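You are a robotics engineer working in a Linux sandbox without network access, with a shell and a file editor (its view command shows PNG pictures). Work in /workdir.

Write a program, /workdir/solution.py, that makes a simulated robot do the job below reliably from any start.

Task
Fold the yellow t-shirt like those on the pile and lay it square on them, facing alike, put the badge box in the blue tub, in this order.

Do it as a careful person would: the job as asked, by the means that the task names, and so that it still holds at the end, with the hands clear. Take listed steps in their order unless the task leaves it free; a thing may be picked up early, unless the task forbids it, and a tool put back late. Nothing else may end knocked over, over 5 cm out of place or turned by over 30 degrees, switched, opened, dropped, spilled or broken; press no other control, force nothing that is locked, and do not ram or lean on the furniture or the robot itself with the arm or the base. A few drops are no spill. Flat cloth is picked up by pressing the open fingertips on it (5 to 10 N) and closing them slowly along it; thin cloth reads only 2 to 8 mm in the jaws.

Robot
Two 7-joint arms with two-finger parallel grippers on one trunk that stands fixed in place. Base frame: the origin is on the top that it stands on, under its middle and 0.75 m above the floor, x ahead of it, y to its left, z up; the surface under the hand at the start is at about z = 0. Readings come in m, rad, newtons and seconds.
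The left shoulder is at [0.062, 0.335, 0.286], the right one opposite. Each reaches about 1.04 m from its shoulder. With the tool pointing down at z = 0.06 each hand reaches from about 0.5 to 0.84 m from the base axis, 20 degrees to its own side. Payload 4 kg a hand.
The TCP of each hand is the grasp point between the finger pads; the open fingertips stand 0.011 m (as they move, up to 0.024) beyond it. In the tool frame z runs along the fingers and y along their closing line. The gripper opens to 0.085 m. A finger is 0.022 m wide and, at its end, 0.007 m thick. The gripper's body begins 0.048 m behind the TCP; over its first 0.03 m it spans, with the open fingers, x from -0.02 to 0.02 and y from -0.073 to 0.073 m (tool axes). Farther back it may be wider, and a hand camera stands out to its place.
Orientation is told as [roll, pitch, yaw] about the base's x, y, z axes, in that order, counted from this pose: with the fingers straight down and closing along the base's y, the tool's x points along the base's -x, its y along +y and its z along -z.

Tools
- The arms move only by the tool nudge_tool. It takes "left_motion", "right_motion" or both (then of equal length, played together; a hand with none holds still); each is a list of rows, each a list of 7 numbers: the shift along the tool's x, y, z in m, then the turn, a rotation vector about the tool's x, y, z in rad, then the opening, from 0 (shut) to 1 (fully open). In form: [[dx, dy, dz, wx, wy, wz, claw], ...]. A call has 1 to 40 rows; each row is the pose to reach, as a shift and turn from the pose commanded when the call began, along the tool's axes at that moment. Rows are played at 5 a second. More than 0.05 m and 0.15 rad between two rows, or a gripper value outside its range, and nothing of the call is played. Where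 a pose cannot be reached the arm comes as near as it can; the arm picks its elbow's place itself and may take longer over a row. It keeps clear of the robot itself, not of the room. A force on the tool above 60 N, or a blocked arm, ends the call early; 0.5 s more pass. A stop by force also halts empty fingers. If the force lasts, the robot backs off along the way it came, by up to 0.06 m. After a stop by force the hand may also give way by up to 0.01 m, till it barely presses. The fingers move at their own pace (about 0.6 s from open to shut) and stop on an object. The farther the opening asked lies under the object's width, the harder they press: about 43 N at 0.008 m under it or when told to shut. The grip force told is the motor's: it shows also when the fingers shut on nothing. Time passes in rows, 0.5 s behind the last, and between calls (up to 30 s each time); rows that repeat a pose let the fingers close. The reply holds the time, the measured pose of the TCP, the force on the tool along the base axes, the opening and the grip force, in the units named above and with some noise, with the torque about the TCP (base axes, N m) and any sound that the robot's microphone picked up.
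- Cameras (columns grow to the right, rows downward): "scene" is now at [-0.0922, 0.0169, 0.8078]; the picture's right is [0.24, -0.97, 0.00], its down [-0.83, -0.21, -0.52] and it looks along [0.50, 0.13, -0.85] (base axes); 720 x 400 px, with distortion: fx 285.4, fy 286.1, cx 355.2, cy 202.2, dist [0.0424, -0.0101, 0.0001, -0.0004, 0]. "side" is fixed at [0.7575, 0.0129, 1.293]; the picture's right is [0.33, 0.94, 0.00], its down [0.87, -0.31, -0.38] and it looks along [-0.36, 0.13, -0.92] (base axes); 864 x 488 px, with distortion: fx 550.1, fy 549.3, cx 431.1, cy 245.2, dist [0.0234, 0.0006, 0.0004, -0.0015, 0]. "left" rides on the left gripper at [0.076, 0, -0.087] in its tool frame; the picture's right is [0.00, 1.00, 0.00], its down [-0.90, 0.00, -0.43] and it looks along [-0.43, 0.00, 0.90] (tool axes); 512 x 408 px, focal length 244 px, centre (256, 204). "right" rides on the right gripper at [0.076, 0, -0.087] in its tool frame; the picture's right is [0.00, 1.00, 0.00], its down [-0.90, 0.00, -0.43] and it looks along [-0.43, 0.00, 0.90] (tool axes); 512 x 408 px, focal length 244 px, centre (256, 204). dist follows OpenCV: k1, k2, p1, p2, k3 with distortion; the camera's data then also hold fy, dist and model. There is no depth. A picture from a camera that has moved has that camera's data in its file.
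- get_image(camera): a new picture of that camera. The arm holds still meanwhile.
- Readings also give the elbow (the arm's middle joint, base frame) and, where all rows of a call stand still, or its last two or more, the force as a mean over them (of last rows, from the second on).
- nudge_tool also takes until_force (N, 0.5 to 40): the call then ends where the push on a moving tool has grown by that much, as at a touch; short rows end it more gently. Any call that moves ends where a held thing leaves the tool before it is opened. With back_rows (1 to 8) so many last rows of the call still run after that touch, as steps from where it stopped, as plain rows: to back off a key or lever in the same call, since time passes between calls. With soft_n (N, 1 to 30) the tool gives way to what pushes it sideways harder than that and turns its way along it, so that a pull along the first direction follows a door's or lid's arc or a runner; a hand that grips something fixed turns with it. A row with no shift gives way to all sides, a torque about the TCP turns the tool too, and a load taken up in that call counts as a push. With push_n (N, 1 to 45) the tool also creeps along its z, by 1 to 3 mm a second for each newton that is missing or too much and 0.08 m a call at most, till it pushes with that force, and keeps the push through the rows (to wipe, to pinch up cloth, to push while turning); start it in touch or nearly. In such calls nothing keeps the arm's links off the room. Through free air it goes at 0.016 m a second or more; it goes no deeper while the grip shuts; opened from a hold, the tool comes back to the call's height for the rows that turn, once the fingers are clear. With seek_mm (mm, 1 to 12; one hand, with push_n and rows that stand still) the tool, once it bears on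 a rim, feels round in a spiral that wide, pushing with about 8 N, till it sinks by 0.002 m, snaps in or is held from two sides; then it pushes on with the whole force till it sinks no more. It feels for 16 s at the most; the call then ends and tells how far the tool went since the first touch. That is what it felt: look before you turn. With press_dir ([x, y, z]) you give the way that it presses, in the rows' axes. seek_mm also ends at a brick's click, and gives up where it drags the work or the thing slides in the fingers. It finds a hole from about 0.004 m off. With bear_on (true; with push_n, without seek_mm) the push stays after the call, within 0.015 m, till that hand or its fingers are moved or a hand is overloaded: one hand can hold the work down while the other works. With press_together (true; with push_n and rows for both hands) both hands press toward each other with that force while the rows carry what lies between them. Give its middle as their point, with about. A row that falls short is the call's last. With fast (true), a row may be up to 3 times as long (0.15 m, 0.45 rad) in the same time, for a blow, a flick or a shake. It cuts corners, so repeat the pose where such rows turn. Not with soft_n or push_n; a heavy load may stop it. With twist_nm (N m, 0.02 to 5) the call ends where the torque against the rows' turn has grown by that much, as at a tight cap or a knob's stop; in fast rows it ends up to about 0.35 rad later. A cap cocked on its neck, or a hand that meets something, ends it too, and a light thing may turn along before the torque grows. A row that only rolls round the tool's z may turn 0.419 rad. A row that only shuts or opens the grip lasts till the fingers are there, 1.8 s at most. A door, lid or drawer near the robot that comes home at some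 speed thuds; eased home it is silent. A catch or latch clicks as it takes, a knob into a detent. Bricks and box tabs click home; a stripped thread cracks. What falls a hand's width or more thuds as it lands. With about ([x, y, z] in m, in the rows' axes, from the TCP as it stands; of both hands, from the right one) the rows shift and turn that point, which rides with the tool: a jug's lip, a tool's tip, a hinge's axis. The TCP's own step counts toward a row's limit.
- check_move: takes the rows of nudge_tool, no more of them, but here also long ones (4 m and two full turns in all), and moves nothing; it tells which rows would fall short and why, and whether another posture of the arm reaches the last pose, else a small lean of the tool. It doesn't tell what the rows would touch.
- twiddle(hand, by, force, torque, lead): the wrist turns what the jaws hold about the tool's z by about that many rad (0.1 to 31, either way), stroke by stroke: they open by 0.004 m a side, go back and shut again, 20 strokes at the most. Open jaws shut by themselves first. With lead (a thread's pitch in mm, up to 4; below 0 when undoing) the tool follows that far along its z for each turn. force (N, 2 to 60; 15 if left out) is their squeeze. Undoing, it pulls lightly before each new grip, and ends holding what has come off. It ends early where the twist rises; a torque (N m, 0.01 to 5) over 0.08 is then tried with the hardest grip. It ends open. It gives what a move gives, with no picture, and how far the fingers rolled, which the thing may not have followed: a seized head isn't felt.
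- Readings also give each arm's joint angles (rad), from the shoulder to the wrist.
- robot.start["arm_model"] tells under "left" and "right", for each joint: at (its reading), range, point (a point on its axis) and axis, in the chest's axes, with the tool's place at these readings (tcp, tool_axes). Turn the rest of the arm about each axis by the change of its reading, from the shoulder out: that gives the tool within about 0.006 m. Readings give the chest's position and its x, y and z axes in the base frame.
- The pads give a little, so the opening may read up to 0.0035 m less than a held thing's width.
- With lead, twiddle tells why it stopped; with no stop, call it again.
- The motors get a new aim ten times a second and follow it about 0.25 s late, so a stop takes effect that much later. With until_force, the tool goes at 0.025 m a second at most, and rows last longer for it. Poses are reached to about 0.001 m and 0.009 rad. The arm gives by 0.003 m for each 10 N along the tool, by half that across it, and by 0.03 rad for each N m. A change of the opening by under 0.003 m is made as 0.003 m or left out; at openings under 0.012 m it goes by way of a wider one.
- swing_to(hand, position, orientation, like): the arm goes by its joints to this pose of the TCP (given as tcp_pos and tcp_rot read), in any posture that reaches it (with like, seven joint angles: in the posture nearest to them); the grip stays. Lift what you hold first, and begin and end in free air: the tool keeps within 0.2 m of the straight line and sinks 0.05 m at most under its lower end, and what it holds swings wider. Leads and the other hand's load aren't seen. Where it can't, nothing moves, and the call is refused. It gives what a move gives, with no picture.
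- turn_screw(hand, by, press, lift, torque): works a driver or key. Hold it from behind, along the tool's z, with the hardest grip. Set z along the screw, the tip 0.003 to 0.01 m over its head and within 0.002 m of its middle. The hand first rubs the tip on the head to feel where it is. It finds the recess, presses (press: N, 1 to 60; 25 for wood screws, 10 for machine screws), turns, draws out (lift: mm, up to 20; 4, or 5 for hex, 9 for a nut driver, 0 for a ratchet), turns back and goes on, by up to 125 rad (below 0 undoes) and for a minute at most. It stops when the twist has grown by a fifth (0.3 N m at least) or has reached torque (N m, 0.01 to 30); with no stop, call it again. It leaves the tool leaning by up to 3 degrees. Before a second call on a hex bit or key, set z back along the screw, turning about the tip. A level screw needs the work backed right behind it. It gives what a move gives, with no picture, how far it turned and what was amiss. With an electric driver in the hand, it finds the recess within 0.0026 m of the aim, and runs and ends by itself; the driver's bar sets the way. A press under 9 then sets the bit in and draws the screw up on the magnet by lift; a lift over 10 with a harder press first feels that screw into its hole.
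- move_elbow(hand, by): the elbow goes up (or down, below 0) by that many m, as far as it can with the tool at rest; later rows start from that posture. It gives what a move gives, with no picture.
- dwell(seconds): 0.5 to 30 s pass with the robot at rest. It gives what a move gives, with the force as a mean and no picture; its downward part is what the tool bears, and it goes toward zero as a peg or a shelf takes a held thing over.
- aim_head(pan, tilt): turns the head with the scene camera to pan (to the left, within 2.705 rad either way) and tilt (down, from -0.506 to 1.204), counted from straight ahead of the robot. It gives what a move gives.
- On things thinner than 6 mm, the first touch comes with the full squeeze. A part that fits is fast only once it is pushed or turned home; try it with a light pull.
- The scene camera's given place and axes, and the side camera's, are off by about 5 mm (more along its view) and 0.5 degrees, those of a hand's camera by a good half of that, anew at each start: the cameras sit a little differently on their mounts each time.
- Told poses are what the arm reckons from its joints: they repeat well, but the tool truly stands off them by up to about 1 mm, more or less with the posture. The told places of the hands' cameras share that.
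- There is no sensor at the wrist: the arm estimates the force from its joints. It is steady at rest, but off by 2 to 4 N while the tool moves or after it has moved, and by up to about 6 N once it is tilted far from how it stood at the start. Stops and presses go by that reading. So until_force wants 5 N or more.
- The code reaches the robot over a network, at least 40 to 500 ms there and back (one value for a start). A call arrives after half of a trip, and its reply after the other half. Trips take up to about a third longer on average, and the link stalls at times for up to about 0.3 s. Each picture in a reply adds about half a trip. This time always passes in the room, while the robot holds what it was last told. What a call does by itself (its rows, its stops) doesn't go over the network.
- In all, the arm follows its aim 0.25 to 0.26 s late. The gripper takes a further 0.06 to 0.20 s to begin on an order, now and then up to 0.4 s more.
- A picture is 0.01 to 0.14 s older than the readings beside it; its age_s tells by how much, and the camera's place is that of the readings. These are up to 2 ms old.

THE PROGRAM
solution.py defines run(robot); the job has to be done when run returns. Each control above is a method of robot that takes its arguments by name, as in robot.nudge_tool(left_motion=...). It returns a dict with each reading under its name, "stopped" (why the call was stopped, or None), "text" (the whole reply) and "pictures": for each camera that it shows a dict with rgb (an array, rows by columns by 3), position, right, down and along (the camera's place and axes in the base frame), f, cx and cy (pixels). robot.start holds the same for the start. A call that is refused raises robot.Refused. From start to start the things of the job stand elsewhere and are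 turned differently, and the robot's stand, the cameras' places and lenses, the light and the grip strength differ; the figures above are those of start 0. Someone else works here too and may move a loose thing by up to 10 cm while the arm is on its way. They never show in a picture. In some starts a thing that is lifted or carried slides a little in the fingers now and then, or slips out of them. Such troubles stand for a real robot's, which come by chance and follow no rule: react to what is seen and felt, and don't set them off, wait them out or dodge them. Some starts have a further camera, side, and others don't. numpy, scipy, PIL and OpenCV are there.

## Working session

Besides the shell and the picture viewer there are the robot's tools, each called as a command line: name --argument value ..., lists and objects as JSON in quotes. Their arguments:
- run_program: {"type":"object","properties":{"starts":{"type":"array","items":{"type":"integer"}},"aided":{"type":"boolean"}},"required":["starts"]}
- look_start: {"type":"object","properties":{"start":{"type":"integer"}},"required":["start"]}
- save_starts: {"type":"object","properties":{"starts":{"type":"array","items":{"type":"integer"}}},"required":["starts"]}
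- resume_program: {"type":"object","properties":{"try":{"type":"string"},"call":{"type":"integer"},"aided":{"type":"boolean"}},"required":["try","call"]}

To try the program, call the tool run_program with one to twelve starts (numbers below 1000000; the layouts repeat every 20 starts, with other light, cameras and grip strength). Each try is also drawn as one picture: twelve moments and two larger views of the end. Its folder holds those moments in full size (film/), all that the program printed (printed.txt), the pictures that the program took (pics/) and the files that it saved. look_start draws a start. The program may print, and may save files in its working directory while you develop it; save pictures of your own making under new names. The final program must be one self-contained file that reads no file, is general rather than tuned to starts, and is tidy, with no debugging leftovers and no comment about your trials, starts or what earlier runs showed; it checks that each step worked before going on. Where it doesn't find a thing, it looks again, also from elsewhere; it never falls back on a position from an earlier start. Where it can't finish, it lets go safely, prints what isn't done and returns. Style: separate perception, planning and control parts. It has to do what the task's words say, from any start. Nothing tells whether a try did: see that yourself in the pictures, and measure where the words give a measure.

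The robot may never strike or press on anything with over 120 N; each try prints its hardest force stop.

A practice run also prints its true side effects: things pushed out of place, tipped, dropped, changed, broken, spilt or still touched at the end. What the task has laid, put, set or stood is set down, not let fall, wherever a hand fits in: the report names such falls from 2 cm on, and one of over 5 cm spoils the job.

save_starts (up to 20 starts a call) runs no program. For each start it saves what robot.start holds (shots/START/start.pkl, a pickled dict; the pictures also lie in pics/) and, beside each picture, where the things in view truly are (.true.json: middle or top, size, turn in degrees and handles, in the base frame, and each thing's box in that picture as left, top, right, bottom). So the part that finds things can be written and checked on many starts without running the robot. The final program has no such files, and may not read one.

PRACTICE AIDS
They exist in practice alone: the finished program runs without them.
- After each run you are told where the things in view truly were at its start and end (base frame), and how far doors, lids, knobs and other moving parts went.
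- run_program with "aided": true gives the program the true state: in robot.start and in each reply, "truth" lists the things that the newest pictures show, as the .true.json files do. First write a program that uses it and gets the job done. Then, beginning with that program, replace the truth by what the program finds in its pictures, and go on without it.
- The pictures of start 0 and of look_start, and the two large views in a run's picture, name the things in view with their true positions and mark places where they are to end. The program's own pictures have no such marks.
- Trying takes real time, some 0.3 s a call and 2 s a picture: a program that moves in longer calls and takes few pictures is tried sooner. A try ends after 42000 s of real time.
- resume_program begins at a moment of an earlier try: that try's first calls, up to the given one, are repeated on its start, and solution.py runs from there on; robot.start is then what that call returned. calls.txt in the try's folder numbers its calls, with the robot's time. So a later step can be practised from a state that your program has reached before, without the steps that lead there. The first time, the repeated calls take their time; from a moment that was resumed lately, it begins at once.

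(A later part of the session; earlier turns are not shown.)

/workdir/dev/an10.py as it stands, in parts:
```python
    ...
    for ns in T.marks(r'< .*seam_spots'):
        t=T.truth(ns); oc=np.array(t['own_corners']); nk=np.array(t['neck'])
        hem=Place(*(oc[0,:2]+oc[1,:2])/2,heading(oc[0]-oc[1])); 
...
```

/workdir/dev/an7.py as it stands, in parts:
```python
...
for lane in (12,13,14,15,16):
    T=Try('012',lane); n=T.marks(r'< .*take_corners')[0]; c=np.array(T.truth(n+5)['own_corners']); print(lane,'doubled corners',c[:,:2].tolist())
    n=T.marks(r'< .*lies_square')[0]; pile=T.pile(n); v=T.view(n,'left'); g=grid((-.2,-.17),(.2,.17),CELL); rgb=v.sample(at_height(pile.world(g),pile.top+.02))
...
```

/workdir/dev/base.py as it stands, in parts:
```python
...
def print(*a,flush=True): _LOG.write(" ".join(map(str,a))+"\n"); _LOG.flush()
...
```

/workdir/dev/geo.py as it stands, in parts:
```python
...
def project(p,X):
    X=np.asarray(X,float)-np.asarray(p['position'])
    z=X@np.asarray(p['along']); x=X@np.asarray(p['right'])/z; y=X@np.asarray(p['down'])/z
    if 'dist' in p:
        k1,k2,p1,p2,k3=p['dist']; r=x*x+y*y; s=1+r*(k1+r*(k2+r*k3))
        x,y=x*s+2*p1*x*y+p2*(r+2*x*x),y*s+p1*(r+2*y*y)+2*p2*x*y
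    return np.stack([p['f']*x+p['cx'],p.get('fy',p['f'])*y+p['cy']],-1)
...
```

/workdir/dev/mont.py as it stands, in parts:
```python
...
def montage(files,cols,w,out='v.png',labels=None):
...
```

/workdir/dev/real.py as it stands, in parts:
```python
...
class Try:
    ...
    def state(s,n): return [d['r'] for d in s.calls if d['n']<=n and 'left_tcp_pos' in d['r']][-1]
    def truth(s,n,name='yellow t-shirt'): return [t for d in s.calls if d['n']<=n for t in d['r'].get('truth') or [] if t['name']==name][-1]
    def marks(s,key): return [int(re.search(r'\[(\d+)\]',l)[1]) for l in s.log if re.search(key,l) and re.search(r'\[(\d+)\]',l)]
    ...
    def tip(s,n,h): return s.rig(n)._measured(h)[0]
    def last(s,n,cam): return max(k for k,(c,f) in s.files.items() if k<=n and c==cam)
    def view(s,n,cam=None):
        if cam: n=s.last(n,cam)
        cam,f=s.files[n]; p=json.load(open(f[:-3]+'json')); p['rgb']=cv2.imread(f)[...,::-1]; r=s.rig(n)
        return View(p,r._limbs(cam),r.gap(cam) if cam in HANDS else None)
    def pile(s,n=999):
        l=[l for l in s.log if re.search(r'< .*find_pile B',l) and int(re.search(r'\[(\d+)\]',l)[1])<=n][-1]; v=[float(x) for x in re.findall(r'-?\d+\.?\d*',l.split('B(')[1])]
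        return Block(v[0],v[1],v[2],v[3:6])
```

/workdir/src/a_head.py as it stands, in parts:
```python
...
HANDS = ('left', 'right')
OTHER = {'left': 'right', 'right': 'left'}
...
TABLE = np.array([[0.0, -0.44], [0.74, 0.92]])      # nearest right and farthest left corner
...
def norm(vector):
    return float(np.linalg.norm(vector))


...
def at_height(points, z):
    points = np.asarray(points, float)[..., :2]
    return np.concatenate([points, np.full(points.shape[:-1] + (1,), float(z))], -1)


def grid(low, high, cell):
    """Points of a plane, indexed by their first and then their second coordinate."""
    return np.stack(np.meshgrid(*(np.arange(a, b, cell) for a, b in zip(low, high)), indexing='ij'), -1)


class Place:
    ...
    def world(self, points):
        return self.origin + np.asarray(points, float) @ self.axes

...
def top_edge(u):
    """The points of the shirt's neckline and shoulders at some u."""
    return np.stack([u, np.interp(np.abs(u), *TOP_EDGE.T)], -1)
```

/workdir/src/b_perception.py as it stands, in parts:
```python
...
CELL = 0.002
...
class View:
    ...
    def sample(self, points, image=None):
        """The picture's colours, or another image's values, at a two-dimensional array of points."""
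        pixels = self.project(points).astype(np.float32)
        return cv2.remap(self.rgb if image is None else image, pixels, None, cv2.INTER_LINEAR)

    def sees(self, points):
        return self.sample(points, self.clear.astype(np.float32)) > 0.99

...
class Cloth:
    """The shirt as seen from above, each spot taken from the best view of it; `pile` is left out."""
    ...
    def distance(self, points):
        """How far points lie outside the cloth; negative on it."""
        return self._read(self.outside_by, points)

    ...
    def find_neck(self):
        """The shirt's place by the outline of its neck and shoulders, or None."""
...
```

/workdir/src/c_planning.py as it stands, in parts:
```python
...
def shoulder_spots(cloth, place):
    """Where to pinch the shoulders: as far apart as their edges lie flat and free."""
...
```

```bash
cd /workdir; grep -v STATE runs/014_start8/log.txt | sed -n '/\[164\] /,/\[191\] nudge/p' | grep -v "get_image" | cut -c1-200; echo; grep -v STATE runs/014_start8/log.txt | sed -n '/\[107\] /,/\[137\] /p' | grep -v "get_image" | cut -c1-200
```

```text
> [164] t=353.7 next_step
   [165] nudge_tool 6 {'fast': True} t=356.1 dt=2.4 real=2 18:10 
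        l [0.43  0.34  0.444] F[-0.4 -1.7 -0.4] w=0.0847 g=0.0 q[ 2.3 -0.2  2.1  1.3  0.2  1.7 -1.7]
        r [ 0.43  -0.1    0.443] F[ 0.6 -0.1 -0.4] w=0.0851 g=0.1 q[ 1.1  0.4  0.9  1.1 -0.3  1.8 -1.9]
   [166] swing_to   t=363.0 dt=6.9 real=5 18:10 
        l [0.43  0.339 0.444] F[ 0.3  0.4 -0.5] w=0.0847 g=0.1 q[-0.   0.1  0.   1.3  0.   1.7 -0. ]
   [167] nudge_tool 6 {'fast': True} t=365.1 dt=2.1 real=2 18:10 
        l [0.431 0.34  0.444] F[2.1 0.2 0.1] w=0.0847 g=0.0 q[ 0.8  0.2  1.1  1.3 -0.2  1.8 -1.3]
  find_print 0.5751 None area 0.213
  find_neck 0.0060 None area 0.213
> [170] lay_doubled
> [170] pick_up
   [171] nudge_tool 7 {'fast': True} t=370.2 dt=5.1 real=3 18:11 
        l [0.369 0.249 0.354] F[0.8 1.3 0.4] w=0.0847 g=0.0 q[1.  0.  0.8 1.7 0.  1.4 0. ]
        r [ 0.506 -0.302  0.35 ] F[0.6 0.7 2.3] w=0.0851 g=0.0 q[ 1.6 -1.3  1.7  2.  -0.5  0.7 -1.2]
> [172] pinch
   [173] nudge_tool 6 {'fast': True} t=372.8 dt=2.6 real=6 18:11 
        l [0.366 0.245 0.026] F[ 1.5 -1.5  2.8] w=0.0452 g=0.3 q[ 0.6  0.6  0.4  2.3 -0.7  0.4  0.7]
   [174] nudge_tool 5 {'push_n': 8.0} t=380.3 dt=7.5 real=100 18:12 
        l [0.367 0.244 0.028] F[ 0.4 -1.6  7.6] w=0.0055 g=3.8 q[ 0.6  0.6  0.4  2.3 -0.7  0.4  0.7]
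< [174] t=380.3 pinch None
< [176] t=380.3 pick_up left
> [176] hang_up
   [177] nudge_tool 20 {'fast': True} t=387.2 dt=6.9 real=70 18:14 
        l [0.584 0.097 0.85 ] F[-2.4  4.2 -3.2] w=0.0036 g=26.0 q[ 0.6  0.2  0.9  0.7 -1.2  1.3  0.6]
< [177] t=387.2 hang_up None
> [177] take_corners
> [177] take_tip
> [177] find_tip
< [179] t=387.2 hanging_tip [0.578 0.097 0.34 ]
< [181] t=387.2 hanging_tip [0.59  0.099 0.341]
< [181] t=387.2 find_tip [0.584 0.098 0.34 ]
   [182] nudge_tool 8 {'fast': True} t=393.6 dt=6.4 real=50 18:15 
        r [0.584 0.095 0.34 ] F[1.4 0.6 1.5] w=0.0055 g=18.8 q[ 2.7 -1.6  1.4  2.  -0.5 -0.5 -1.1]
< [182] t=393.6 take_tip None
> [182] hand_over
   [183] nudge_tool 19 {'fast': True} t=398.2 dt=4.6 real=73 18:16 
        l [0.59  0.038 0.494] F[-2.4  5.7 -0.6] w=0.0032 g=25.9 q[ 0.4  0.4  0.5  1.9 -1.9  1.4 -1. ]
        r [ 0.582 -0.096  0.967] F[2.1 0.5 0.4] w=0.0051 g=18.1 q[ 2.5 -0.4  1.4  0.6  0.5  0.8  0.2]
   [184] nudge_tool 9 {'fast': True} t=402.6 dt=4.4 real=54 18:17 
        l [0.518 0.096 0.257] F[-0.6  3.8 -2.5] w=0.0847 g=0.0 q[ 0.2  0.9  0.5  2.3 -1.9  1.9 -0.2]
< [184] t=402.6 hand_over None
> [184] take_tip
> [184] find_tip
< [186] t=402.6 hanging_tip [ 0.59  -0.102  0.249]
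< [188] t=402.6 hanging_tip [ 0.587 -0.1    0.247]
< [188] t=402.6 find_tip [ 0.588 -0.101  0.248]
   [189] nudge_tool 6 {'fast': True} t=407.7 dt=5.1 real=43 18:18 
        l [ 0.586 -0.097  0.245] F[-1.7  4.6 -2.2] w=0.0036 g=25.6 q[ 0.5  0.9  0.3  2.  -2.4  1.5 -0.4]
< [189] t=407.7 take_tip None
   [190] nudge_tool 16 {'fast': True} t=412.0 dt=4.3 real=68 18:19 
        l [0.688 0.512 0.564] F[ 0.6 -2.1 -4.3] w=0.0036 g=26.0 q[ 0.1  0.6  1.3  0.6 -1.   1.6 -1. ]
        r [ 0.686 -0.209  0.57 ] F[-0.5  2.9  0.5] w=0.0051 g=18.8 q[ 3.  -0.5  2.2  0.6  0.6  1.5 -1.9]
< [190] t=412.0 take_corners None
   [191] nudge_tool 15 {'fast': True} t=416.3 dt=4.3 real=67 18:20 

   [107] nudge_tool 7 {'fast': True} t=219.5 dt=5.6 real=4 17:50 
        l [0.331 0.222 0.354] F[ 1.9  0.8 -0.2] w=0.0851 g=0.2 q[ 1.2 -0.1  0.7  1.8  0.1  1.4 -0.1]
        r [ 0.506 -0.302  0.35 ] F[ 1.8 -0.8  2.5] w=0.0851 g=0.0 q[ 1.7 -1.1  1.9  2.  -0.8  0.9 -0.9]
> [108] pinch
   [109] nudge_tool 6 {'fast': True} t=222.2 dt=2.7 real=9 17:50 
        l [0.322 0.234 0.027] F[ 2.2 -0.1  1. ] w=0.0452 g=0.1 q[ 0.7  0.6  0.4  2.4 -0.7  0.4  0.7]
   [110] nudge_tool 5 {'push_n': 8.0} t=225.2 dt=3.0 real=50 17:51 
        l [0.322 0.233 0.027] F[-0.8 -1.8  9.8] w=0.0036 g=25.9 q[ 0.7  0.6  0.4  2.4 -0.7  0.4  0.7]
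< [110] t=225.2 pinch None
< [112] t=225.2 pick_up left
> [112] hang_up
   [113] nudge_tool 20 {'fast': True} t=231.8 dt=6.6 real=101 17:53 
        l [0.586 0.097 0.851] F[-0.6  3.8 -5.8] w=0.0032 g=25.4 q[ 2.5 -0.3  1.8  0.6  0.   1.1  0.3]
< [113] t=231.8 hang_up None
> [113] take_corners
> [113] take_tip
> [113] find_tip
   [115] nudge_tool 3 {'fast': True} t=234.8 dt=3.0 real=42 17:54 
        r [ 0.518 -0.096  0.269] F[ 2.7 -1.4  1.8] w=0.0851 g=0.0 q[ 2.2 -1.9  1.4  2.3 -1.1 -0.3 -0.3]
< [117] t=234.8 hanging_tip [0.557 0.11  0.284]
< [119] t=234.8 hanging_tip [0.554 0.108 0.283]
< [119] t=234.8 find_tip [0.556 0.109 0.284]
   [120] nudge_tool 6 {'fast': True} t=239.6 dt=4.8 real=44 17:55 
        r [0.554 0.106 0.284] F[2.3 0.6 2.1] w=0.0025 g=26.1 q[ 2.8 -1.9  1.2  2.1 -0.5 -0.6 -0.7]
< [120] t=239.6 take_tip None
> [120] hand_over
   [121] nudge_tool 20 {'fast': True} t=244.4 dt=4.8 real=77 17:56 
        l [0.59  0.049 0.437] F[-1.9  3.9 -1.4] w=0.0032 g=26.1 q[ 2.3 -1.1  1.6  2.  -1.6  0.2 -0.4]
        r [ 0.582 -0.095  0.967] F[2.7 0.6 1.3] w=0.0025 g=25.6 q[ 2.5 -0.4  1.6  0.6  0.1  0.8  0.3]
   [122] nudge_tool 8 {'fast': True} t=248.4 dt=4.0 real=51 17:57 
        l [0.518 0.095 0.256] F[-2.1  3.7 -0.9] w=0.0851 g=0.0 q[ 2.2 -1.3  2.1  2.3 -1.8  0.6  0.3]
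< [122] t=248.4 hand_over None
> [122] take_tip
> [122] find_tip
< [124] t=248.4 hanging_tip [ 0.636 -0.125  0.215]
< [126] t=248.4 hanging_tip [ 0.628 -0.115  0.216]
< [126] t=248.4 find_tip [ 0.632 -0.12   0.215]
   [127] nudge_tool 6 {'fast': True} t=254.1 dt=5.7 real=42 17:58 
        l [ 0.63  -0.116  0.212] F[-0.5  4.1 -1.9] w=0.0036 g=25.6 q[ 2.9 -1.4  2.1  1.8 -2.2  0.6  0.4]
< [127] t=254.1 take_tip None
   [128] nudge_tool 18 {'fast': True} t=259.5 dt=5.4 real=99 18:00 
        l [0.688 0.529 0.565] F[-0.4 -2.6 -3.4] w=0.0036 g=25.5 q[ 2.4 -0.7  1.7  0.6 -2.1 -1.6  1.6]
        r [ 0.686 -0.225  0.569] F[0.  0.9 1. ] w=0.0025 g=25.8 q[ 3.  -0.5  2.4  0.6  0.5  1.5 -1.9]
< [128] t=259.5 take_corners None
   [129] nudge_tool 15 {'fast': True} t=263.7 dt=4.2 real=55 18:01 
        l [0.217 0.536 0.036] F[ 1.1 -2.1  2. ] w=0.0036 g=25.5 q[ 1.3 -1.1  1.8  2.4 -1.9 -1.1  1.2]
        r [ 0.221 -0.219  0.037] F[ 1.3  0.7 -0.6] w=0.0025 g=26.2 q[ 3.1 -0.8  2.3  2.4  0.8  0.8 -3. ]
   stance [ 0.215  0.155  0.015 90.   ] 0.758
   [130] nudge_tool 5  t=265.9 dt=2.2 real=25 18:01 
        l [0.225 0.547 0.146] F[ 1.5 -1.8 -1.1] w=0.0388 g=0.1 q[ 1.2 -0.9  1.5  2.2 -2.3 -1.3  1.4]
        r [ 0.252 -0.199  0.141] F[-0.5 -0.7 -0.7] w=0.0372 g=0.2 q[ 2.9 -0.6  2.   2.2  0.5  1.1 -2.8]
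< [130] t=265.9 lay_doubled None
> [131] t=265.9 next_step
   [132] nudge_tool 6 {'fast': True} t=268.4 dt=2.5 real=2 18:01 
        l [0.431 0.34  0.441] F[ 0.2 -1.4  0.4] w=0.0851 g=0.0 q[ 2.1 -0.4  1.6  1.3 -2.7 -1.8  1.2]
        r [ 0.429 -0.1    0.444] F[-1.5  0.8 -2. ] w=0.0851 g=0.1 q[ 3.  -0.5  1.9  1.1  0.5  1.9 -2.5]
   REFUSED swing_to it found no way there; nothing moved
PRINT Trying again: the robot refused a move (it found no way there; nothing moved).
   REFUSED swing_to it found no way there; nothing moved
PRINT Trying again: the robot refused a move (it found no way there; nothing moved).
   [133] swing_to   t=281.8 dt=13.4 real=9 18:01 
        l [0.37  0.34  0.413] F[ 3.5 -1.1  0.9] w=0.0851 g=0.1 q[ 0.2 -0.   0.2  1.5  0.   1.6  0. ]
   [134] nudge_tool 6 {'fast': True} t=284.1 dt=2.3 real=2 18:01 
        l [0.43  0.34  0.445] F[ 0.2 -0.4 -0.3] w=0.0851 g=0.1 q[ 0.7  0.2  0.9  1.3 -0.1  1.8 -1.4]
   [135] swing_to   t=292.2 dt=8.1 real=6 18:01 
        r [ 0.43  -0.1    0.444] F[-0.9  1.5  0.8] w=0.0851 g=0.1 q[ 0.6  0.3  0.   1.  -0.   1.8  0. ]
   [136] nudge_tool 8 {'fast': True} t=295.1 dt=2.9 real=2 18:01 
        r [ 0.43  -0.1    0.444] F[ 0.1 -0.5  0.5] w=0.0851 g=0.1 q[ 0.9  0.3  0.5  1.1 -0.2  1.8 -2. ]
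```

```bash
cd /workdir; grep -v STATE runs/014_start7/log.txt | sed -n '/\[44\] /,/\[77\] /p' | grep -v "get_image" | cut -c1-200; cat sim/devtest.py sim/z7.py; sed -n 1,60p sim/world.py
```

```text
   [44] nudge_tool 8 {'fast': True} t=85.7 dt=6.0 real=5 17:23 
        l [0.505 0.301 0.35 ] F[ 1.8  1.4 -0.6] w=0.0853 g=0.0 q[-0.5  0.6  0.3  2.  -1.4  1.8 -0.5]
        r [ 0.451 -0.436  0.356] F[0.5 0.3 0.3] w=0.0853 g=0.0 q[-0.6  0.3 -0.4  1.4  0.1  1.5 -0.1]
   [46] nudge_tool 7  t=90.8 dt=5.1 real=116 17:24 
        r [ 0.411 -0.364  0.111] F[-1.9 -0.2  0.1] w=0.0071 g=14.6 q[-0.4  0.4 -0.4  2.1  0.3  0.7 -0.3]
< [46] t=90.8 pick_up right
> [46] hang_up
   [47] nudge_tool 20 {'fast': True} t=95.8 dt=5.0 real=92 17:26 
        r [ 0.583 -0.093  0.855] F[-1.1  0.5 -1.3] w=0.0065 g=12.9 q[-0.2  0.2 -0.6  0.6 -0.4  1.1  0.4]
< [47] t=95.8 hang_up None
> [47] take_corners
> [47] take_tip
> [47] find_tip
   [49] nudge_tool 3 {'fast': True} t=98.5 dt=2.7 real=39 17:27 
        l [0.52  0.099 0.276] F[ 2.   0.2 -0.7] w=0.0853 g=0.1 q[-0.1  0.8  0.   2.3 -1.9  1.6 -0.1]
< [51] t=98.5 hanging_tip [ 0.585 -0.099  0.279]
< [53] t=98.5 hanging_tip [ 0.583 -0.102  0.28 ]
< [53] t=98.5 find_tip [ 0.584 -0.1    0.279]
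   [54] nudge_tool 6 {'fast': True} t=104.0 dt=5.5 real=62 17:28 
        l [ 0.583 -0.097  0.279] F[ 1.6  1.3 -1.8] w=0.0024 g=24.7 q[ 0.3  0.8 -0.1  2.  -2.3  1.3 -0.2]
< [54] t=104.0 take_tip None
> [54] hand_over
   [55] nudge_tool 20 {'fast': True} t=108.7 dt=4.7 real=86 17:30 
        l [0.584 0.096 0.966] F[ 0.6  0.1 -2.2] w=0.0024 g=24.8 q[ 0.2  0.2  0.2  0.6 -1.1  0.9  0.7]
        r [ 0.591 -0.049  0.439] F[-1.3 -0.6 -3.5] w=0.0044 g=25.0 q[-0.6  0.6 -0.9  1.9 -1.8  0.9 -0.6]
   [56] nudge_tool 8 {'fast': True} t=112.7 dt=4.0 real=49 17:31 
        r [ 0.519 -0.094  0.261] F[ 0.  -1.3 -1. ] w=0.0853 g=0.0 q[-0.5  0.9 -0.4  2.2 -1.8  1.2  0. ]
< [56] t=112.7 hand_over None
> [56] take_tip
> [56] find_tip
   [58] nudge_tool 1 {'fast': True} t=114.2 dt=1.5 real=13 17:31 
        r [ 0.52  -0.093  0.181] F[ 0.9  0.3 -0.4] w=0.0853 g=0.0 q[-0.4  1.1 -0.4  2.2 -1.8  1.3  0.2]
< [60] t=114.2 hanging_tip [0.646 0.069 0.242]
< [62] t=114.2 hanging_tip [0.624 0.079 0.241]
< [62] t=114.2 find_tip [0.635 0.074 0.241]
   [63] nudge_tool 6 {'fast': True} t=119.6 dt=5.4 real=43 17:32 
        r [0.633 0.071 0.239] F[-1.1  0.4 -1.5] w=0.0 g=19.4 q[-0.1  1.  -0.5  1.8 -2.1  1.  -0.1]
   [64] nudge_tool 3 {'fast': True} t=121.0 dt=1.4 real=17 17:32 
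        r [ 0.518 -0.095  0.241] F[ 0.1  0.6 -2.3] w=0.0853 g=0.0 q[-0.4  0.9 -0.4  2.2 -1.8  1.2  0.1]
> [64] find_tip
< [66] t=121.0 hanging_tip [0.574 0.058 0.229]
< [68] t=121.0 hanging_tip [0.623 0.157 0.26 ]
< [70] t=121.0 hanging_tip [0.574 0.06  0.23 ]
< [72] t=121.0 hanging_tip [0.576 0.057 0.23 ]
< [72] t=121.0 find_tip [0.575 0.058 0.23 ]
   [73] nudge_tool 5 {'fast': True} t=131.2 dt=10.2 real=82 17:34 
        r [0.574 0.056 0.229] F[0.  0.  0.7] w=0.0031 g=2.5 q[-0.1  1.  -0.5  2.  -2.2  1.1  0.1]
< [73] t=131.2 take_tip None
   [74] nudge_tool 16 {'fast': True} t=136.6 dt=5.4 real=69 17:35 
        l [0.686 0.52  0.568] F[ 0.6 -2.8 -1.1] w=0.0024 g=24.5 q[ 0.   0.5  0.8  0.6 -0.5  1.5 -1.1]
        r [ 0.689 -0.216  0.568] F[-1.4  0.7  0.7] w=0.0031 g=2.8 q[ 0.3  0.5  0.3  0.6 -0.2  1.5 -1.7]
< [74] t=136.6 take_corners None
   [75] nudge_tool 15 {'fast': True} t=140.9 dt=4.3 real=57 17:36 
        l [0.216 0.526 0.039] F[ 0.9 -1.4  0.9] w=0.0024 g=24.7 q[-0.5  0.6  0.6  2.4 -0.6  0.5  0. ]
        r [ 0.221 -0.211  0.038] F[-0.8  1.8  1.6] w=0.0031 g=3.0 q[ 0.7  0.6  0.1  2.4 -0.1  0.5 -2.1]
   stance [ 0.215  0.155  0.015 90.   ] 0.739
   [76] nudge_tool 5  t=143.3 dt=2.4 real=25 17:37 
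        l [0.226 0.538 0.148] F[ 1.4 -0.8 -1.5] w=0.0377 g=0.1 q[-0.2  0.3  0.9  2.2 -0.3  0.9 -0.3]
        r [ 0.248 -0.191  0.144] F[ 0.6  2.1 -1.1] w=0.0381 g=0.1 q[ 0.8  0.3  0.2  2.2 -0.1  1.  -2.1]
< [76] t=143.3 lay_doubled None
"""run /workdir/solution.py (dev build) in the stand-in"""
import os,sys,shutil,runpy
os.environ['OMP_NUM_THREADS']=os.environ['OPENBLAS_NUM_THREADS']='1'
from world import *
cv2.setNumThreads(1)
n=int(sys.argv[1]); out=f'/workdir/sim/o/000_start{n}'; shutil.rmtree(out,ignore_errors=True); os.makedirs(out); os.chdir(out)
R=Robot(n,out=out,**{'lb':.016,'comp':.03,**eval('dict('+','.join(sys.argv[2:])+')')})
g={'__name__':'sol'}; exec(compile(open('/workdir/solution.py').read(),'solution.py','exec'),g)
_ft=g['Folder'].take_tip
def _take_tip(self,holder):
    R.rehang(holder); R.idle(.4); return _ft(self,holder)
g['Folder'].take_tip=_take_tip
g['run'](R); print({k:(np.round(T.c-T.c0,3).tolist()) for k,T in R.th.items()},'sim',round(R.t),'awake',round(R.awake))
from z5 import *
def one(n,drag,squeeze):
    R,rig,desk,f=setup(n,**dict(lb=.017,comp=.03)); learn(R,rig,desk); G.DRAG=drag
    P=Place(.04,.06,-90); C.POS[:,:2]=P.world(np.c_[-C.UV[:,0]*squeeze,C.UV[:,1]]); C.POS[:,0]=np.where(C.POS[:,0]<.13,.26-C.POS[:,0],C.POS[:,0]); C.POS[:,2]=.002+.008*(C.UV[:,1]<.09)+(squeeze<1)*.008*(1+np.sin(C.UV[:,0]*70)); C.DV[:]=0; R.quiet=0; R.idle(1.5)
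    try:
        f.fold_in_half(0.); cloth,pl=f.look_closely(Place(.48,-.17,0)); ims=[top(R,(.48,0),.8,f'{drag} {squeeze}')]
        print(n,drag,squeeze,'origin',pl.origin,pl.angle,'fold',fold_misfits(cloth,pl,.363),'hem',[pl.local(R.point(u,.675)[:2]) for u in(-.22,0,.22)],R.warnings[:3])
        slide(R,desk,.385); f.lay_on_pile(cloth,pl); R.idle(.6); t=final(R)
    except Exception as e: t=repr(e); ims=[top(R,(.48,0),.8,t)]; traceback.print_exc()
    print(n,t,R.warnings[:3]); c=(*desk.pile.origin,.06)
    return ims+[top(R,c[:2],.55,f'{n} {t}')]
par(one,[(0,0.,1),(0,.045,1),(1,.045,.92),(2,.06,1)],4,440)
"""local stand-in for the robot and its room"""
import numpy as np,pickle,json,cv2,os,copy,time
from scipy.spatial.transform import Rotation as Rot
import cloth as C,render as RD
from kin import Arm
R0=np.diag([-1.,1,-1]); HS=('left','right'); DT=.02
def tipz(w): return float(np.interp(w,[.013,.029,.042,.059,.072,.085],[.024,.0236,.022,.019,.0157,.011]))
def Rz(a): c,s=np.cos(a),np.sin(a); return np.array([[c,-s,0],[s,c,0],[0,0,1]])
def segdist(a,b,c,d):
    u,v,m=b-a,d-c,a-c; uu,vv,x,y,z=u@u+1e-9,v@v+1e-9,u@v,u@m,v@m
    s=np.clip((x*z-y*vv)/(uu*vv-x*x+1e-12),0,1); t=np.clip((x*s+z)/vv,0,1); s=np.clip((x*t-y)/uu,0,1)
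    return np.linalg.norm(m+u*s-v*t)
class Thing:
    def __init__(s,t,mat):
        s.c=np.array(t.get('centre',t.get('top')),float); sz=t['size']; s.s=np.array([sz[0],sz[1],sz[2] if len(sz)>2 else .035])/2; s.yaw=np.radians(t['yaw']); s.mat=mat
        if 'top' in t: s.c[2]=.0175
        s.c0=s.c.copy(); s.yaw0=s.yaw
    def local(s,p): return (p-s.c)@Rz(s.yaw)
    def walls(s):
        R=Rz(s.yaw); a,b,c=s.s
        return [(s.c+R@np.array(o),R,np.array(z)) for o,z in(((a,0,0),(.002,b,c)),((-a,0,0),(.002,b,c)),((0,b,0),(a,.002,c)),((0,-b,0),(a,.002,c)),((0,0,.002-c),(a,b,.002)))]
class Hand:
    def __init__(s,start,h):
        s.arm=Arm(start,h); s.q=s.arm.q0.copy(); s.w=s.aim_w=.085; s.reset(); s.F=np.zeros(3); s.att=np.zeros(0,int); s.loc=np.zeros((0,3)); s.side=np.zeros(0); s.stop_w=0; s.thing=None; s.shut=False
    def reset(s):
        s.p,s.R,P,_=s.arm.fk(s.q); s.J=P[[1,3,5]]; s.cmd=(s.p.copy(),s.R.copy()); s.hist=[s.pack(s.p,s.R,s.J)]*20
    def pack(s,p,R,J): return np.vstack([p,R,J])
    def caps(s):
        t=tipz(s.w); y=s.w/2+.0035; L=[]
        for g in(1,-1): L+=[(x,g*y,t-.004,x,g*y,t-.04,.004) for x in(.007,-.007)]+[(0,g*(y+.012),t-.045,0,g*(.03+s.w*.35),-.075,.012)]
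        L+=[(0,0,-.088,0,0,-.15,.038),(.065,-.035,-.112,.065,.035,-.112,.016),(0,0,-.16,0,0,-.31,.043)]; L=np.array(L)
        A=np.vstack([s.p+L[:,:3]@s.R.T,s.J[1],s.J[0],s.J[0]*[1,1,0]]); B=np.vstack([s.p+L[:,3:6]@s.R.T,s.J[2],s.J[1],s.J[0]])
        return A,B,np.r_[L[:,6],.045,.048,.048]
class Robot:
    class Refused(Exception): pass
    def __init__(s,n,out=None,verbose=True,layers=9,**par):
        s.rng=np.random.default_rng(n); s.n=n; s.out=out; s.verbose=verbose; s.layers=layers; s.par=par; C.params(**par); s.calls=0; s.warned=set(); s.film=[]; s.warnings=[]
        s.base=pickle.load(open(f'/workdir/shots/{n%20}/start.pkl','rb')); tr={}
        for cam in('scene','left','right','side'):
            for t in json.load(open(f'/workdir/shots/{n%20}/pics/000_{cam}.true.json'))['things']:
                tr[t['name']+('2' if t['name'].startswith('folded') and t['centre'][2]<.025 else '')]=t
        pl=tr.get('folded yellow t-shirt') or tr.get('folded yellow t-shirt2') or dict(centre=[.376,.732,.035],size=[.286,.372,.02],yaw=92); tr['folded yellow t-shirt']=pl
        tr.setdefault('shirt board',dict(centre=[*pl['centre'][:2],.003],size=[.32,.39,.006],yaw=91)); tr.setdefault('helper tray',dict(centre=[*tr['badge box']['centre'][:2],.005],size=[.105,.085,.009],yaw=tr['badge box']['yaw']))
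        s.th={k:Thing(tr[nm],m) for k,nm,m in(('basket','shirt basket',5),('board','shirt board',6),('pile','folded yellow t-shirt',12),('box','badge box',7),('tub','fair tub',8),('tray','helper tray',9))}
        p=s.th['pile']; p.c[2]=.0255; p.s[:]=.139,.178,.0195; p.c[0]+=.005; p.c0=p.c.copy()
        s.h={h:Hand(s.base,h) for h in HS}; s.t=0; s.head=list(s.base['head pan, tilt']); s.quiet=0; s.awake=0; s.prev=None
        s.err={c:(s.rng.normal(0,k*.003,3),Rot.from_rotvec(s.rng.normal(0,k*.005,3)).as_matrix()) for c,k in(('scene',1),('left',.55),('right',.55))}
        s.heap(); s.start=s.reply(); s.start['arm_model']=s.base['arm_model']; s.start['pictures']={c:s.picture(c) for c in('scene','left','right')}
    def heap(s):
        f=f'/workdir/sim/heaps/{s.n%40}.npy'; b=s.th['basket']
        if not os.path.exists(f):
            r=np.random.default_rng(s.n%40); k=r.integers(C.N); C.POS[:,:2]=(C.UV-C.UV[k])@Rz(r.random()*6.3)[:2,:2]; C.POS[:,2]=.8+r.random(C.N)*.003; C.DV[:]=0
            C.BC[0,:3]=[0,0,-.02]; C.BX[0,0]=1; C.BY[0,1]=1; C.BS[0,:3]=[2,2,.02]; C.CNT[:5]=0,0,0,1,1; C.AI[:3]=k; C.AW[0]=[1,0,0,1]; C.AT[0]=C.POS[k]; C.AV[0]=0; C.frames(400); C.AV[0,2]=-.25*C.H
            for i in range(900):
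                if C.AT[0,2]<.1: C.CNT[4]=0
                C.frames(1); d=np.hypot(C.POS[:,0],C.POS[:,1]); C.POS[:,:2]*=np.where(d>.095,1-np.minimum(d-.095,.001)/np.maximum(d,.01),1)[:,None]
            os.makedirs('/workdir/sim/heaps',exist_ok=True); np.save(f,C.POS)
        C.POS[:]=np.load(f); C.POS[:,:2]+=b.c[:2]; C.POS[:,2]+=.003; C.DV[:]=0; C.HELD[:]=0; C.CNT[4]=0
    def warn(s,key,*a):
        if (s.calls,key) not in s.warned:
```

```bash
cd /workdir; cat > /tmp/sh.py <<'E'
import sys; sys.path.insert(0,'/workdir/dev')
from real import *
ims=[];labs=[]
def mosaic(views):
    P=at_height(grid(*TABLE,CELL),.004); col=np.zeros(P.shape,np.float32); co=np.full(P.shape[:2],np.inf)
    for v in views:
        d=np.linalg.norm(P-v.position,axis=-1)*(1 if v.on_hand else 10); b=v.sees(P)&(d<co); col[b]=v.sample(P)[b]; co[b]=d[b]
    return np.ascontiguousarray(np.uint8(np.clip(col*1.3,0,255))[...,::-1])
px=lambda p: np.rint((np.asarray(p)-TABLE[0])/CELL).astype(np.int32)[...,::-1]
for lane,n in ((5,61),(6,75),(7,81),(9,65),(8,69),(8,139),(8,239),(8,297)):
    T=Try('014',lane); vs=[T.view(n,c) for c in('left','right','scene')]; cl=Cloth(vs,T.pile(n)); pl=cl.find_neck(); im=mosaic(vs)
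    print(lane,n,round(cl.neck_misfit,4),pl and (pl.origin,round(pl.angle)))
    if pl:
        for side in(1,-1): print('   ',np.round(1000*cl.distance(pl.world(top_edge(side*np.arange(0.1,0.3,0.015))))).astype(int))
        cv2.polylines(im,[np.ascontiguousarray(px(pl.world(top_edge(np.linspace(-.374,.374,60)))))],False,(255,0,0))
        for p in shoulder_spots(cl,pl): cv2.circle(im,tuple(px(p).tolist()),4,(0,0,255),-1)
    ims.append(np.ascontiguousarray(im[::-1,::-1][:,130:640])); labs.append(f'{lane}:{n}')
mont.montage(ims,3,640,labels=labs)
E
python3 /tmp/sh.py
```

```text
5 61 0.0013 (array([ 0.514, -0.058]), 52)
    [ 1  0  0 -2 -2 -3  4  3  1  0  2  2  1  0]
    [ 0  1 -2 -4 -5 -5 -5 -5 -5 -4 -6 -6 -6 -6]
6 75 0.0013 (array([ 0.488, -0.085]), 50)
    [ 2  0 -2 -4 -5 -5 -6 -7  7  7  5  5  3  3]
    [ 1  0 -2 -3 -3 -3 -5 -5 -4 -5 -6 -7 -8 -4]
7 81 0.0017 (array([ 0.521, -0.057]), 52)
    [  0  -2  -2  -4  -4  -5  -4  -5  -7  -7  -8  -7  -9 -10]
    [-2 -2 -2 -2 -2 -3 -3 -2 -3 -2 -1 -1 -1 -1]
9 65 0.0024 (array([ 0.554, -0.021]), 55)
    [ 1  3  3  4 12 12 11 12 12 10 13 12 12 12]
    [ 0  5  5  2  0 -2 -2  1  2  1  1  2  3  3]
8 69 0.0016 (array([ 0.37 , -0.186]), 23)
    [  1   0  -2  -3  -4  -6  -7  -9 -10 -13 -15 -16 -18 -20]
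    [ 1  0 -2 -4 -7 -2  2  6 11 24 41 58 76 94]
8 139 0.0038 None
8 239 0.0061 None
8 297 0.0024 (array([ 0.413, -0.135]), 37)
    [ 2  3  2  4  5  7  9 13 18 18 13  9  2 -5]
    [-1  3  6  8  6  8 16 20 27 36 48 63 79 95]
```

View /workdir/sim/v.png

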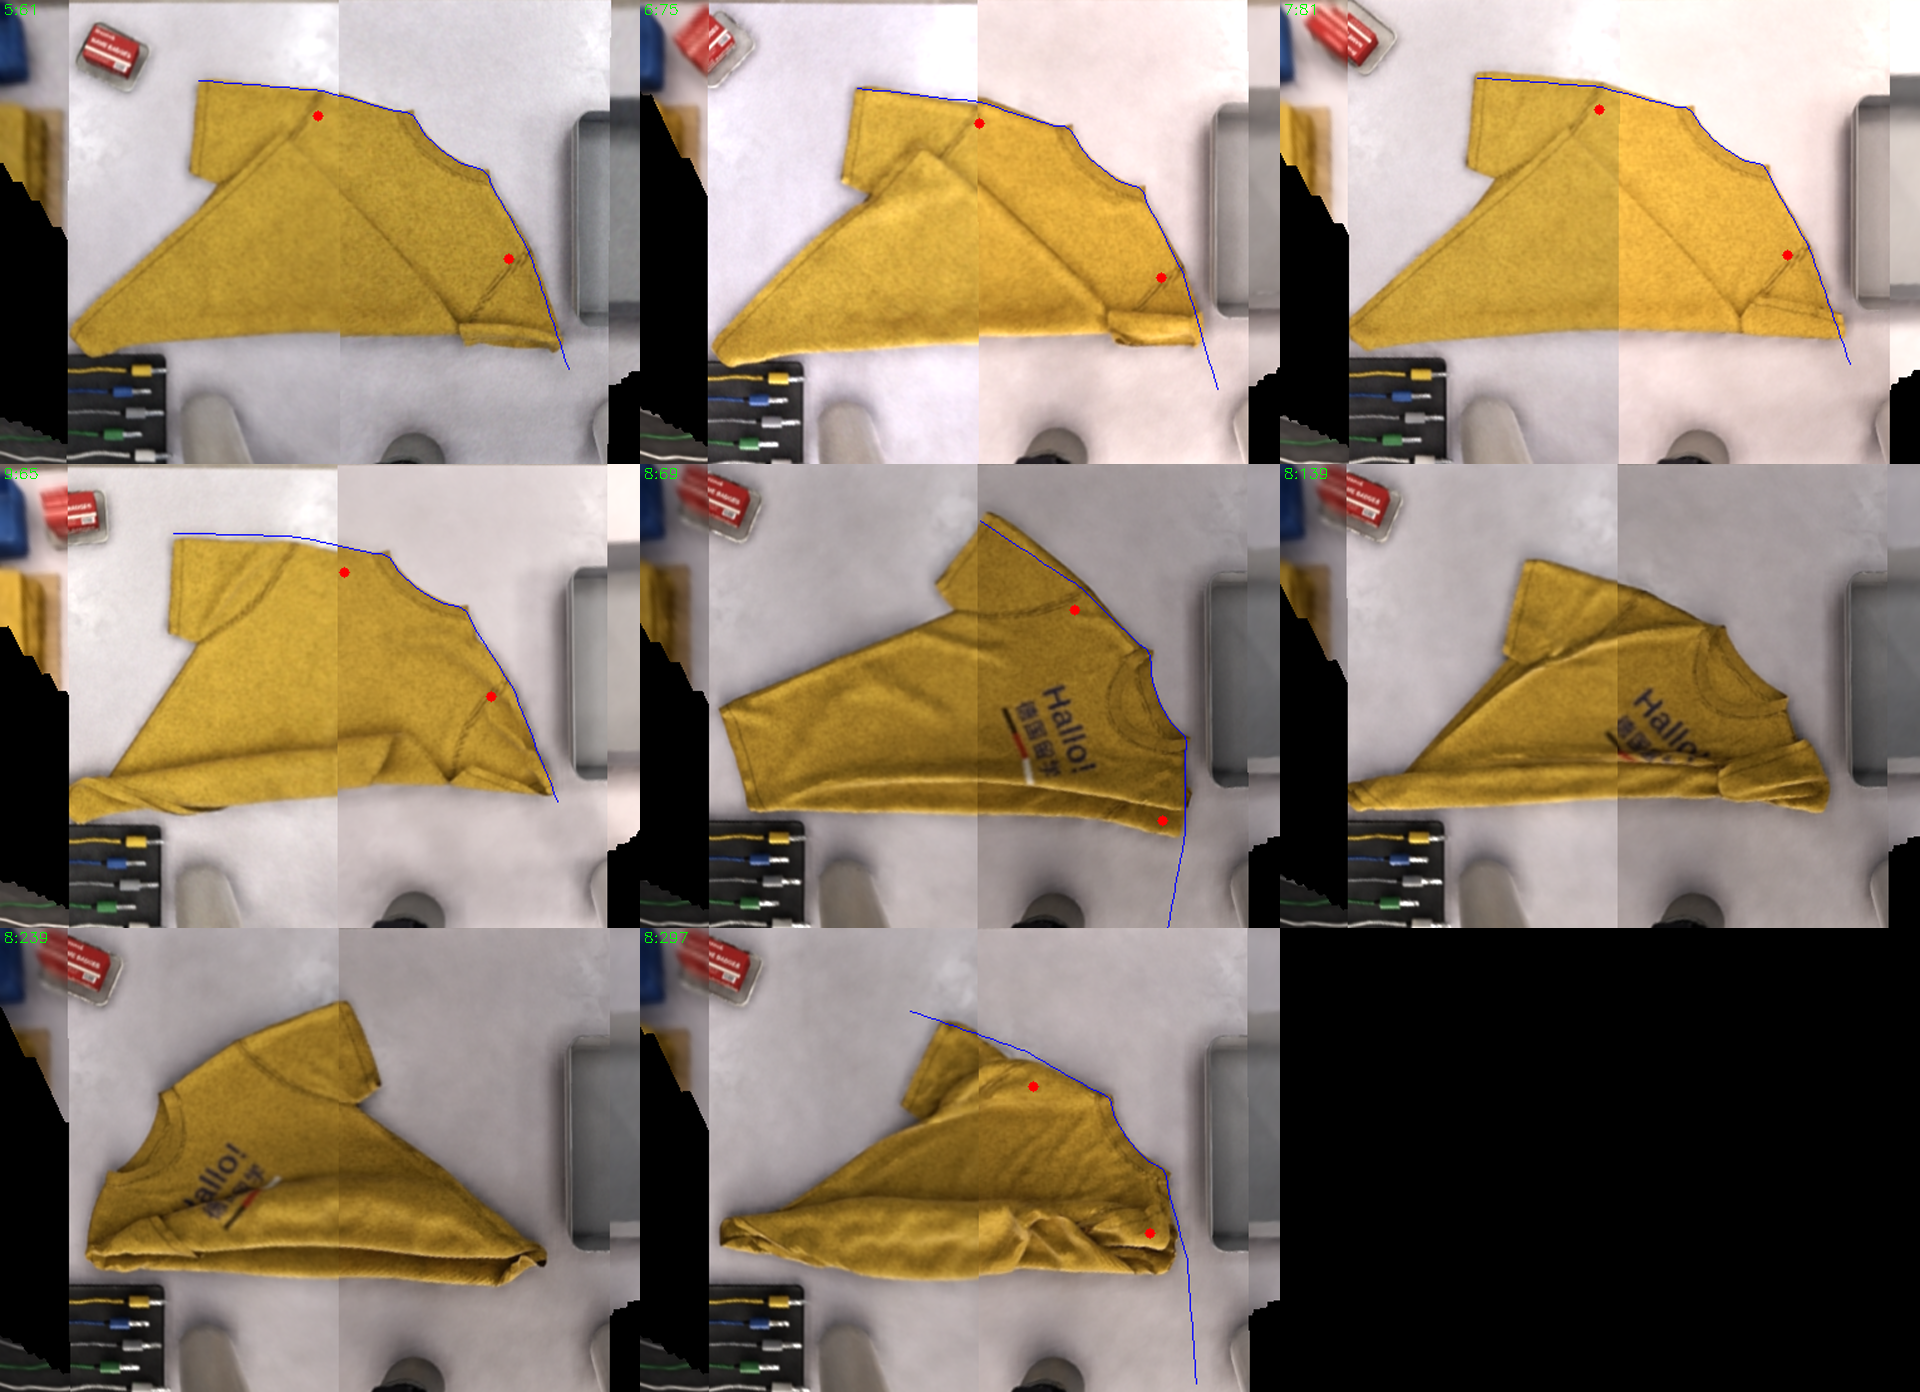

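```bash
cd /workdir; cat > dev/an11.py <<'E'
"""an11.py RUN lanes: the hanging shirt before each successful take, with true corners"""
import sys; sys.path.insert(0,'/workdir/dev')
from real import *
ims=[];labs=[]
only=len(sys.argv)>3
for lane in map(int,sys.argv[2].split(',')):
    T=Try(sys.argv[1],lane); last=[m-1 for m in T.marks(r'< .*take_corners')]
    for n in T.marks(r'< .*take_tip None'):
        k=max(k for k,(c,f) in T.files.items() if k<n and c in HANDS); taker=T.files[k][0]; holder=OTHER[taker]
        t=T.truth(k); P=np.array(t['own_corners']+[t['neck']]); H=T.tip(n,holder); G=T.tip(n,taker)
        print(lane,n,taker,'final' if n in last else '     ','len',round(norm(H-G),3),'w',T.state(n)[taker+'_width'],'to holder',np.linalg.norm(P-H,axis=1),'to grip',np.linalg.norm(P-G,axis=1),'z-zg',P[:,2]-G[2])
        if only and n not in last: continue
        for kk in (T.last(k,'scene'),k):
            v=T.view(kk); im=cv2.imread(T.files[kk][1])
            box=np.array([G+(a,b,c) for a in(-.1,.1) for b in(-.1,.1) for c in(-.06,.3)]); p=v.project(box); c=(p.min(0)+p.max(0))/2; r=np.ptp(p,axis=0).max()/2
            if kk==k: c=np.array([256,204.]); r=204
            s=160/r; M=np.array([[s,0,160-s*c[0]],[0,s,160-s*c[1]]])
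            if kk==k: M=np.array([[-s,0,160+s*c[0]],[0,-s,160+s*c[1]]])
            im=cv2.warpAffine(im,M,(320,320),flags=cv2.INTER_CUBIC); im=np.uint8(np.clip((im/255.)**1.0*340,0,255))
            for i,q in enumerate([*P,G]):
                x,y=M@np.r_[v.project(np.array(q)),1]; cv2.putText(im,'0123N+'[i],(int(x)-5,int(y)+5),0,.5,(255,0,0) if i<5 else (0,0,255),2)
            ims.append(im); labs.append(f'{lane}:{kk}')
mont.montage(ims,6,320,labels=labs)
E
python3 dev/an11.py 014 5,6,7,9,8 x
```

```text
5 42 left       len 0.565 w 0.0024 to holder [0.427 0.601 0.455 0.15  0.125] to grip [0.171 0.04  0.152 0.452 0.471] z-zg [ 0.14  -0.035  0.113  0.439  0.458]
5 53 right final len 0.732 w 0.0035 to holder [0.428 0.028 0.542 0.772 0.681] to grip [0.314 0.749 0.242 0.081 0.13 ] z-zg [ 0.31   0.748  0.199 -0.04   0.054]
6 54 left       len 0.579 w 0.0025 to holder [0.437 0.611 0.467 0.147 0.135] to grip [0.183 0.036 0.18  0.474 0.476] z-zg [ 0.148 -0.033  0.121  0.462  0.464]
6 65 right final len 0.726 w 0.0048 to holder [0.427 0.038 0.544 0.776 0.686] to grip [0.301 0.749 0.21  0.144 0.093] z-zg [ 0.295  0.746  0.179 -0.053  0.036]
7 54 left       len 0.573 w 0.0024 to holder [0.426 0.608 0.456 0.143 0.128] to grip [0.199 0.038 0.169 0.478 0.484] z-zg [ 0.154 -0.035  0.123  0.463  0.469]
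7 73 right final len 0.741 w 0.0031 to holder [0.445 0.031 0.538 0.776 0.68 ] to grip [0.299 0.754 0.223 0.047 0.071] z-zg [ 0.296  0.753  0.21  -0.034  0.062]
9 40 left       len 0.566 w 0.0024 to holder [0.434 0.603 0.467 0.143 0.135] to grip [0.166 0.038 0.174 0.435 0.456] z-zg [ 0.138 -0.037  0.108  0.432  0.447]
9 57 right final len 0.729 w 0.0024 to holder [0.437 0.033 0.541 0.772 0.68 ] to grip [0.327 0.756 0.248 0.049 0.125] z-zg [ 0.293  0.751  0.19  -0.046  0.045]
8 54 left       len 0.409 w 0.0029 to holder [0.444 0.398 0.313 0.163 0.118] to grip [0.045 0.035 0.147 0.272 0.322] z-zg [-0.03   0.012  0.113  0.269  0.311]
8 61 right final len 0.688 w 0.0076 to holder [0.135 0.313 0.713 0.624 0.69 ] to grip [0.563 0.394 0.099 0.136 0.066] z-zg [ 0.563  0.383 -0.021  0.07   0.003]
8 83 left       len 0.656 w 0.004 to holder [0.628 0.699 0.442 0.228 0.08 ] to grip [0.076 0.046 0.227 0.44  0.587] z-zg [ 0.033 -0.043  0.215  0.44   0.587]
8 96 right final len 0.682 w 0.0032 to holder [0.357 0.036 0.544 0.738 0.675] to grip [0.328 0.704 0.186 0.125 0.152] z-zg [ 0.323  0.702  0.139 -0.055  0.007]
8 120 right       len 0.566 w 0.0025 to holder [0.14  0.341 0.583 0.445 0.518] to grip [0.453 0.293 0.019 0.2   0.148] z-zg [ 0.438  0.244 -0.018  0.127  0.052]
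8 127 left final len 0.762 w 0.0036 to holder [0.789 0.579 0.059 0.635 0.277] to grip [0.036 0.214 0.725 0.168 0.522] z-zg [-0.029  0.182  0.724  0.125  0.496]
8 153 left       len 0.652 w 0.0025 to holder [0.615 0.682 0.419 0.213 0.08 ] to grip [0.123 0.037 0.237 0.443 0.581] z-zg [ 0.046 -0.03   0.235  0.443  0.581]
8 160 right final len 0.729 w 0.0025 to holder [0.412 0.03  0.556 0.767 0.687] to grip [0.355 0.755 0.205 0.069 0.151] z-zg [ 0.325  0.752  0.177 -0.033  0.047]
8 182 right       len 0.507 w 0.0055 to holder [0.181 0.325 0.545 0.425 0.478] to grip [0.358 0.201 0.04  0.136 0.093] z-zg [ 0.348  0.19  -0.037  0.087  0.032]
8 189 left final len 0.727 w 0.0036 to holder [0.758 0.543 0.04  0.465 0.084] to grip [0.037 0.2   0.763 0.276 0.656] z-zg [-0.032  0.185  0.762  0.27   0.655]
8 222 left       len 0.582 w 0.004 to holder [0.353 0.149 0.495 0.599 0.547] to grip [0.274 0.455 0.146 0.128 0.072] z-zg [ 0.237  0.441  0.089 -0.015  0.038]
8 229 right final len 0.705 w 0.0015 to holder [0.595 0.741 0.556 0.096 0.194] to grip [0.148 0.064 0.178 0.626 0.516] z-zg [ 0.115 -0.036  0.157  0.623  0.516]
8 268 left       len 0.562 w 0.0021 to holder [0.469 0.584 0.348 0.112 0.022] to grip [0.093 0.059 0.234 0.527 0.563] z-zg [ 0.093 -0.018  0.225  0.522  0.563]
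8 287 right final len 0.698 w 0.0025 to holder [0.392 0.049 0.56  0.758 0.68 ] to grip [0.328 0.694 0.178 0.113 0.037] z-zg [ 0.31   0.691  0.142 -0.06   0.018]
```

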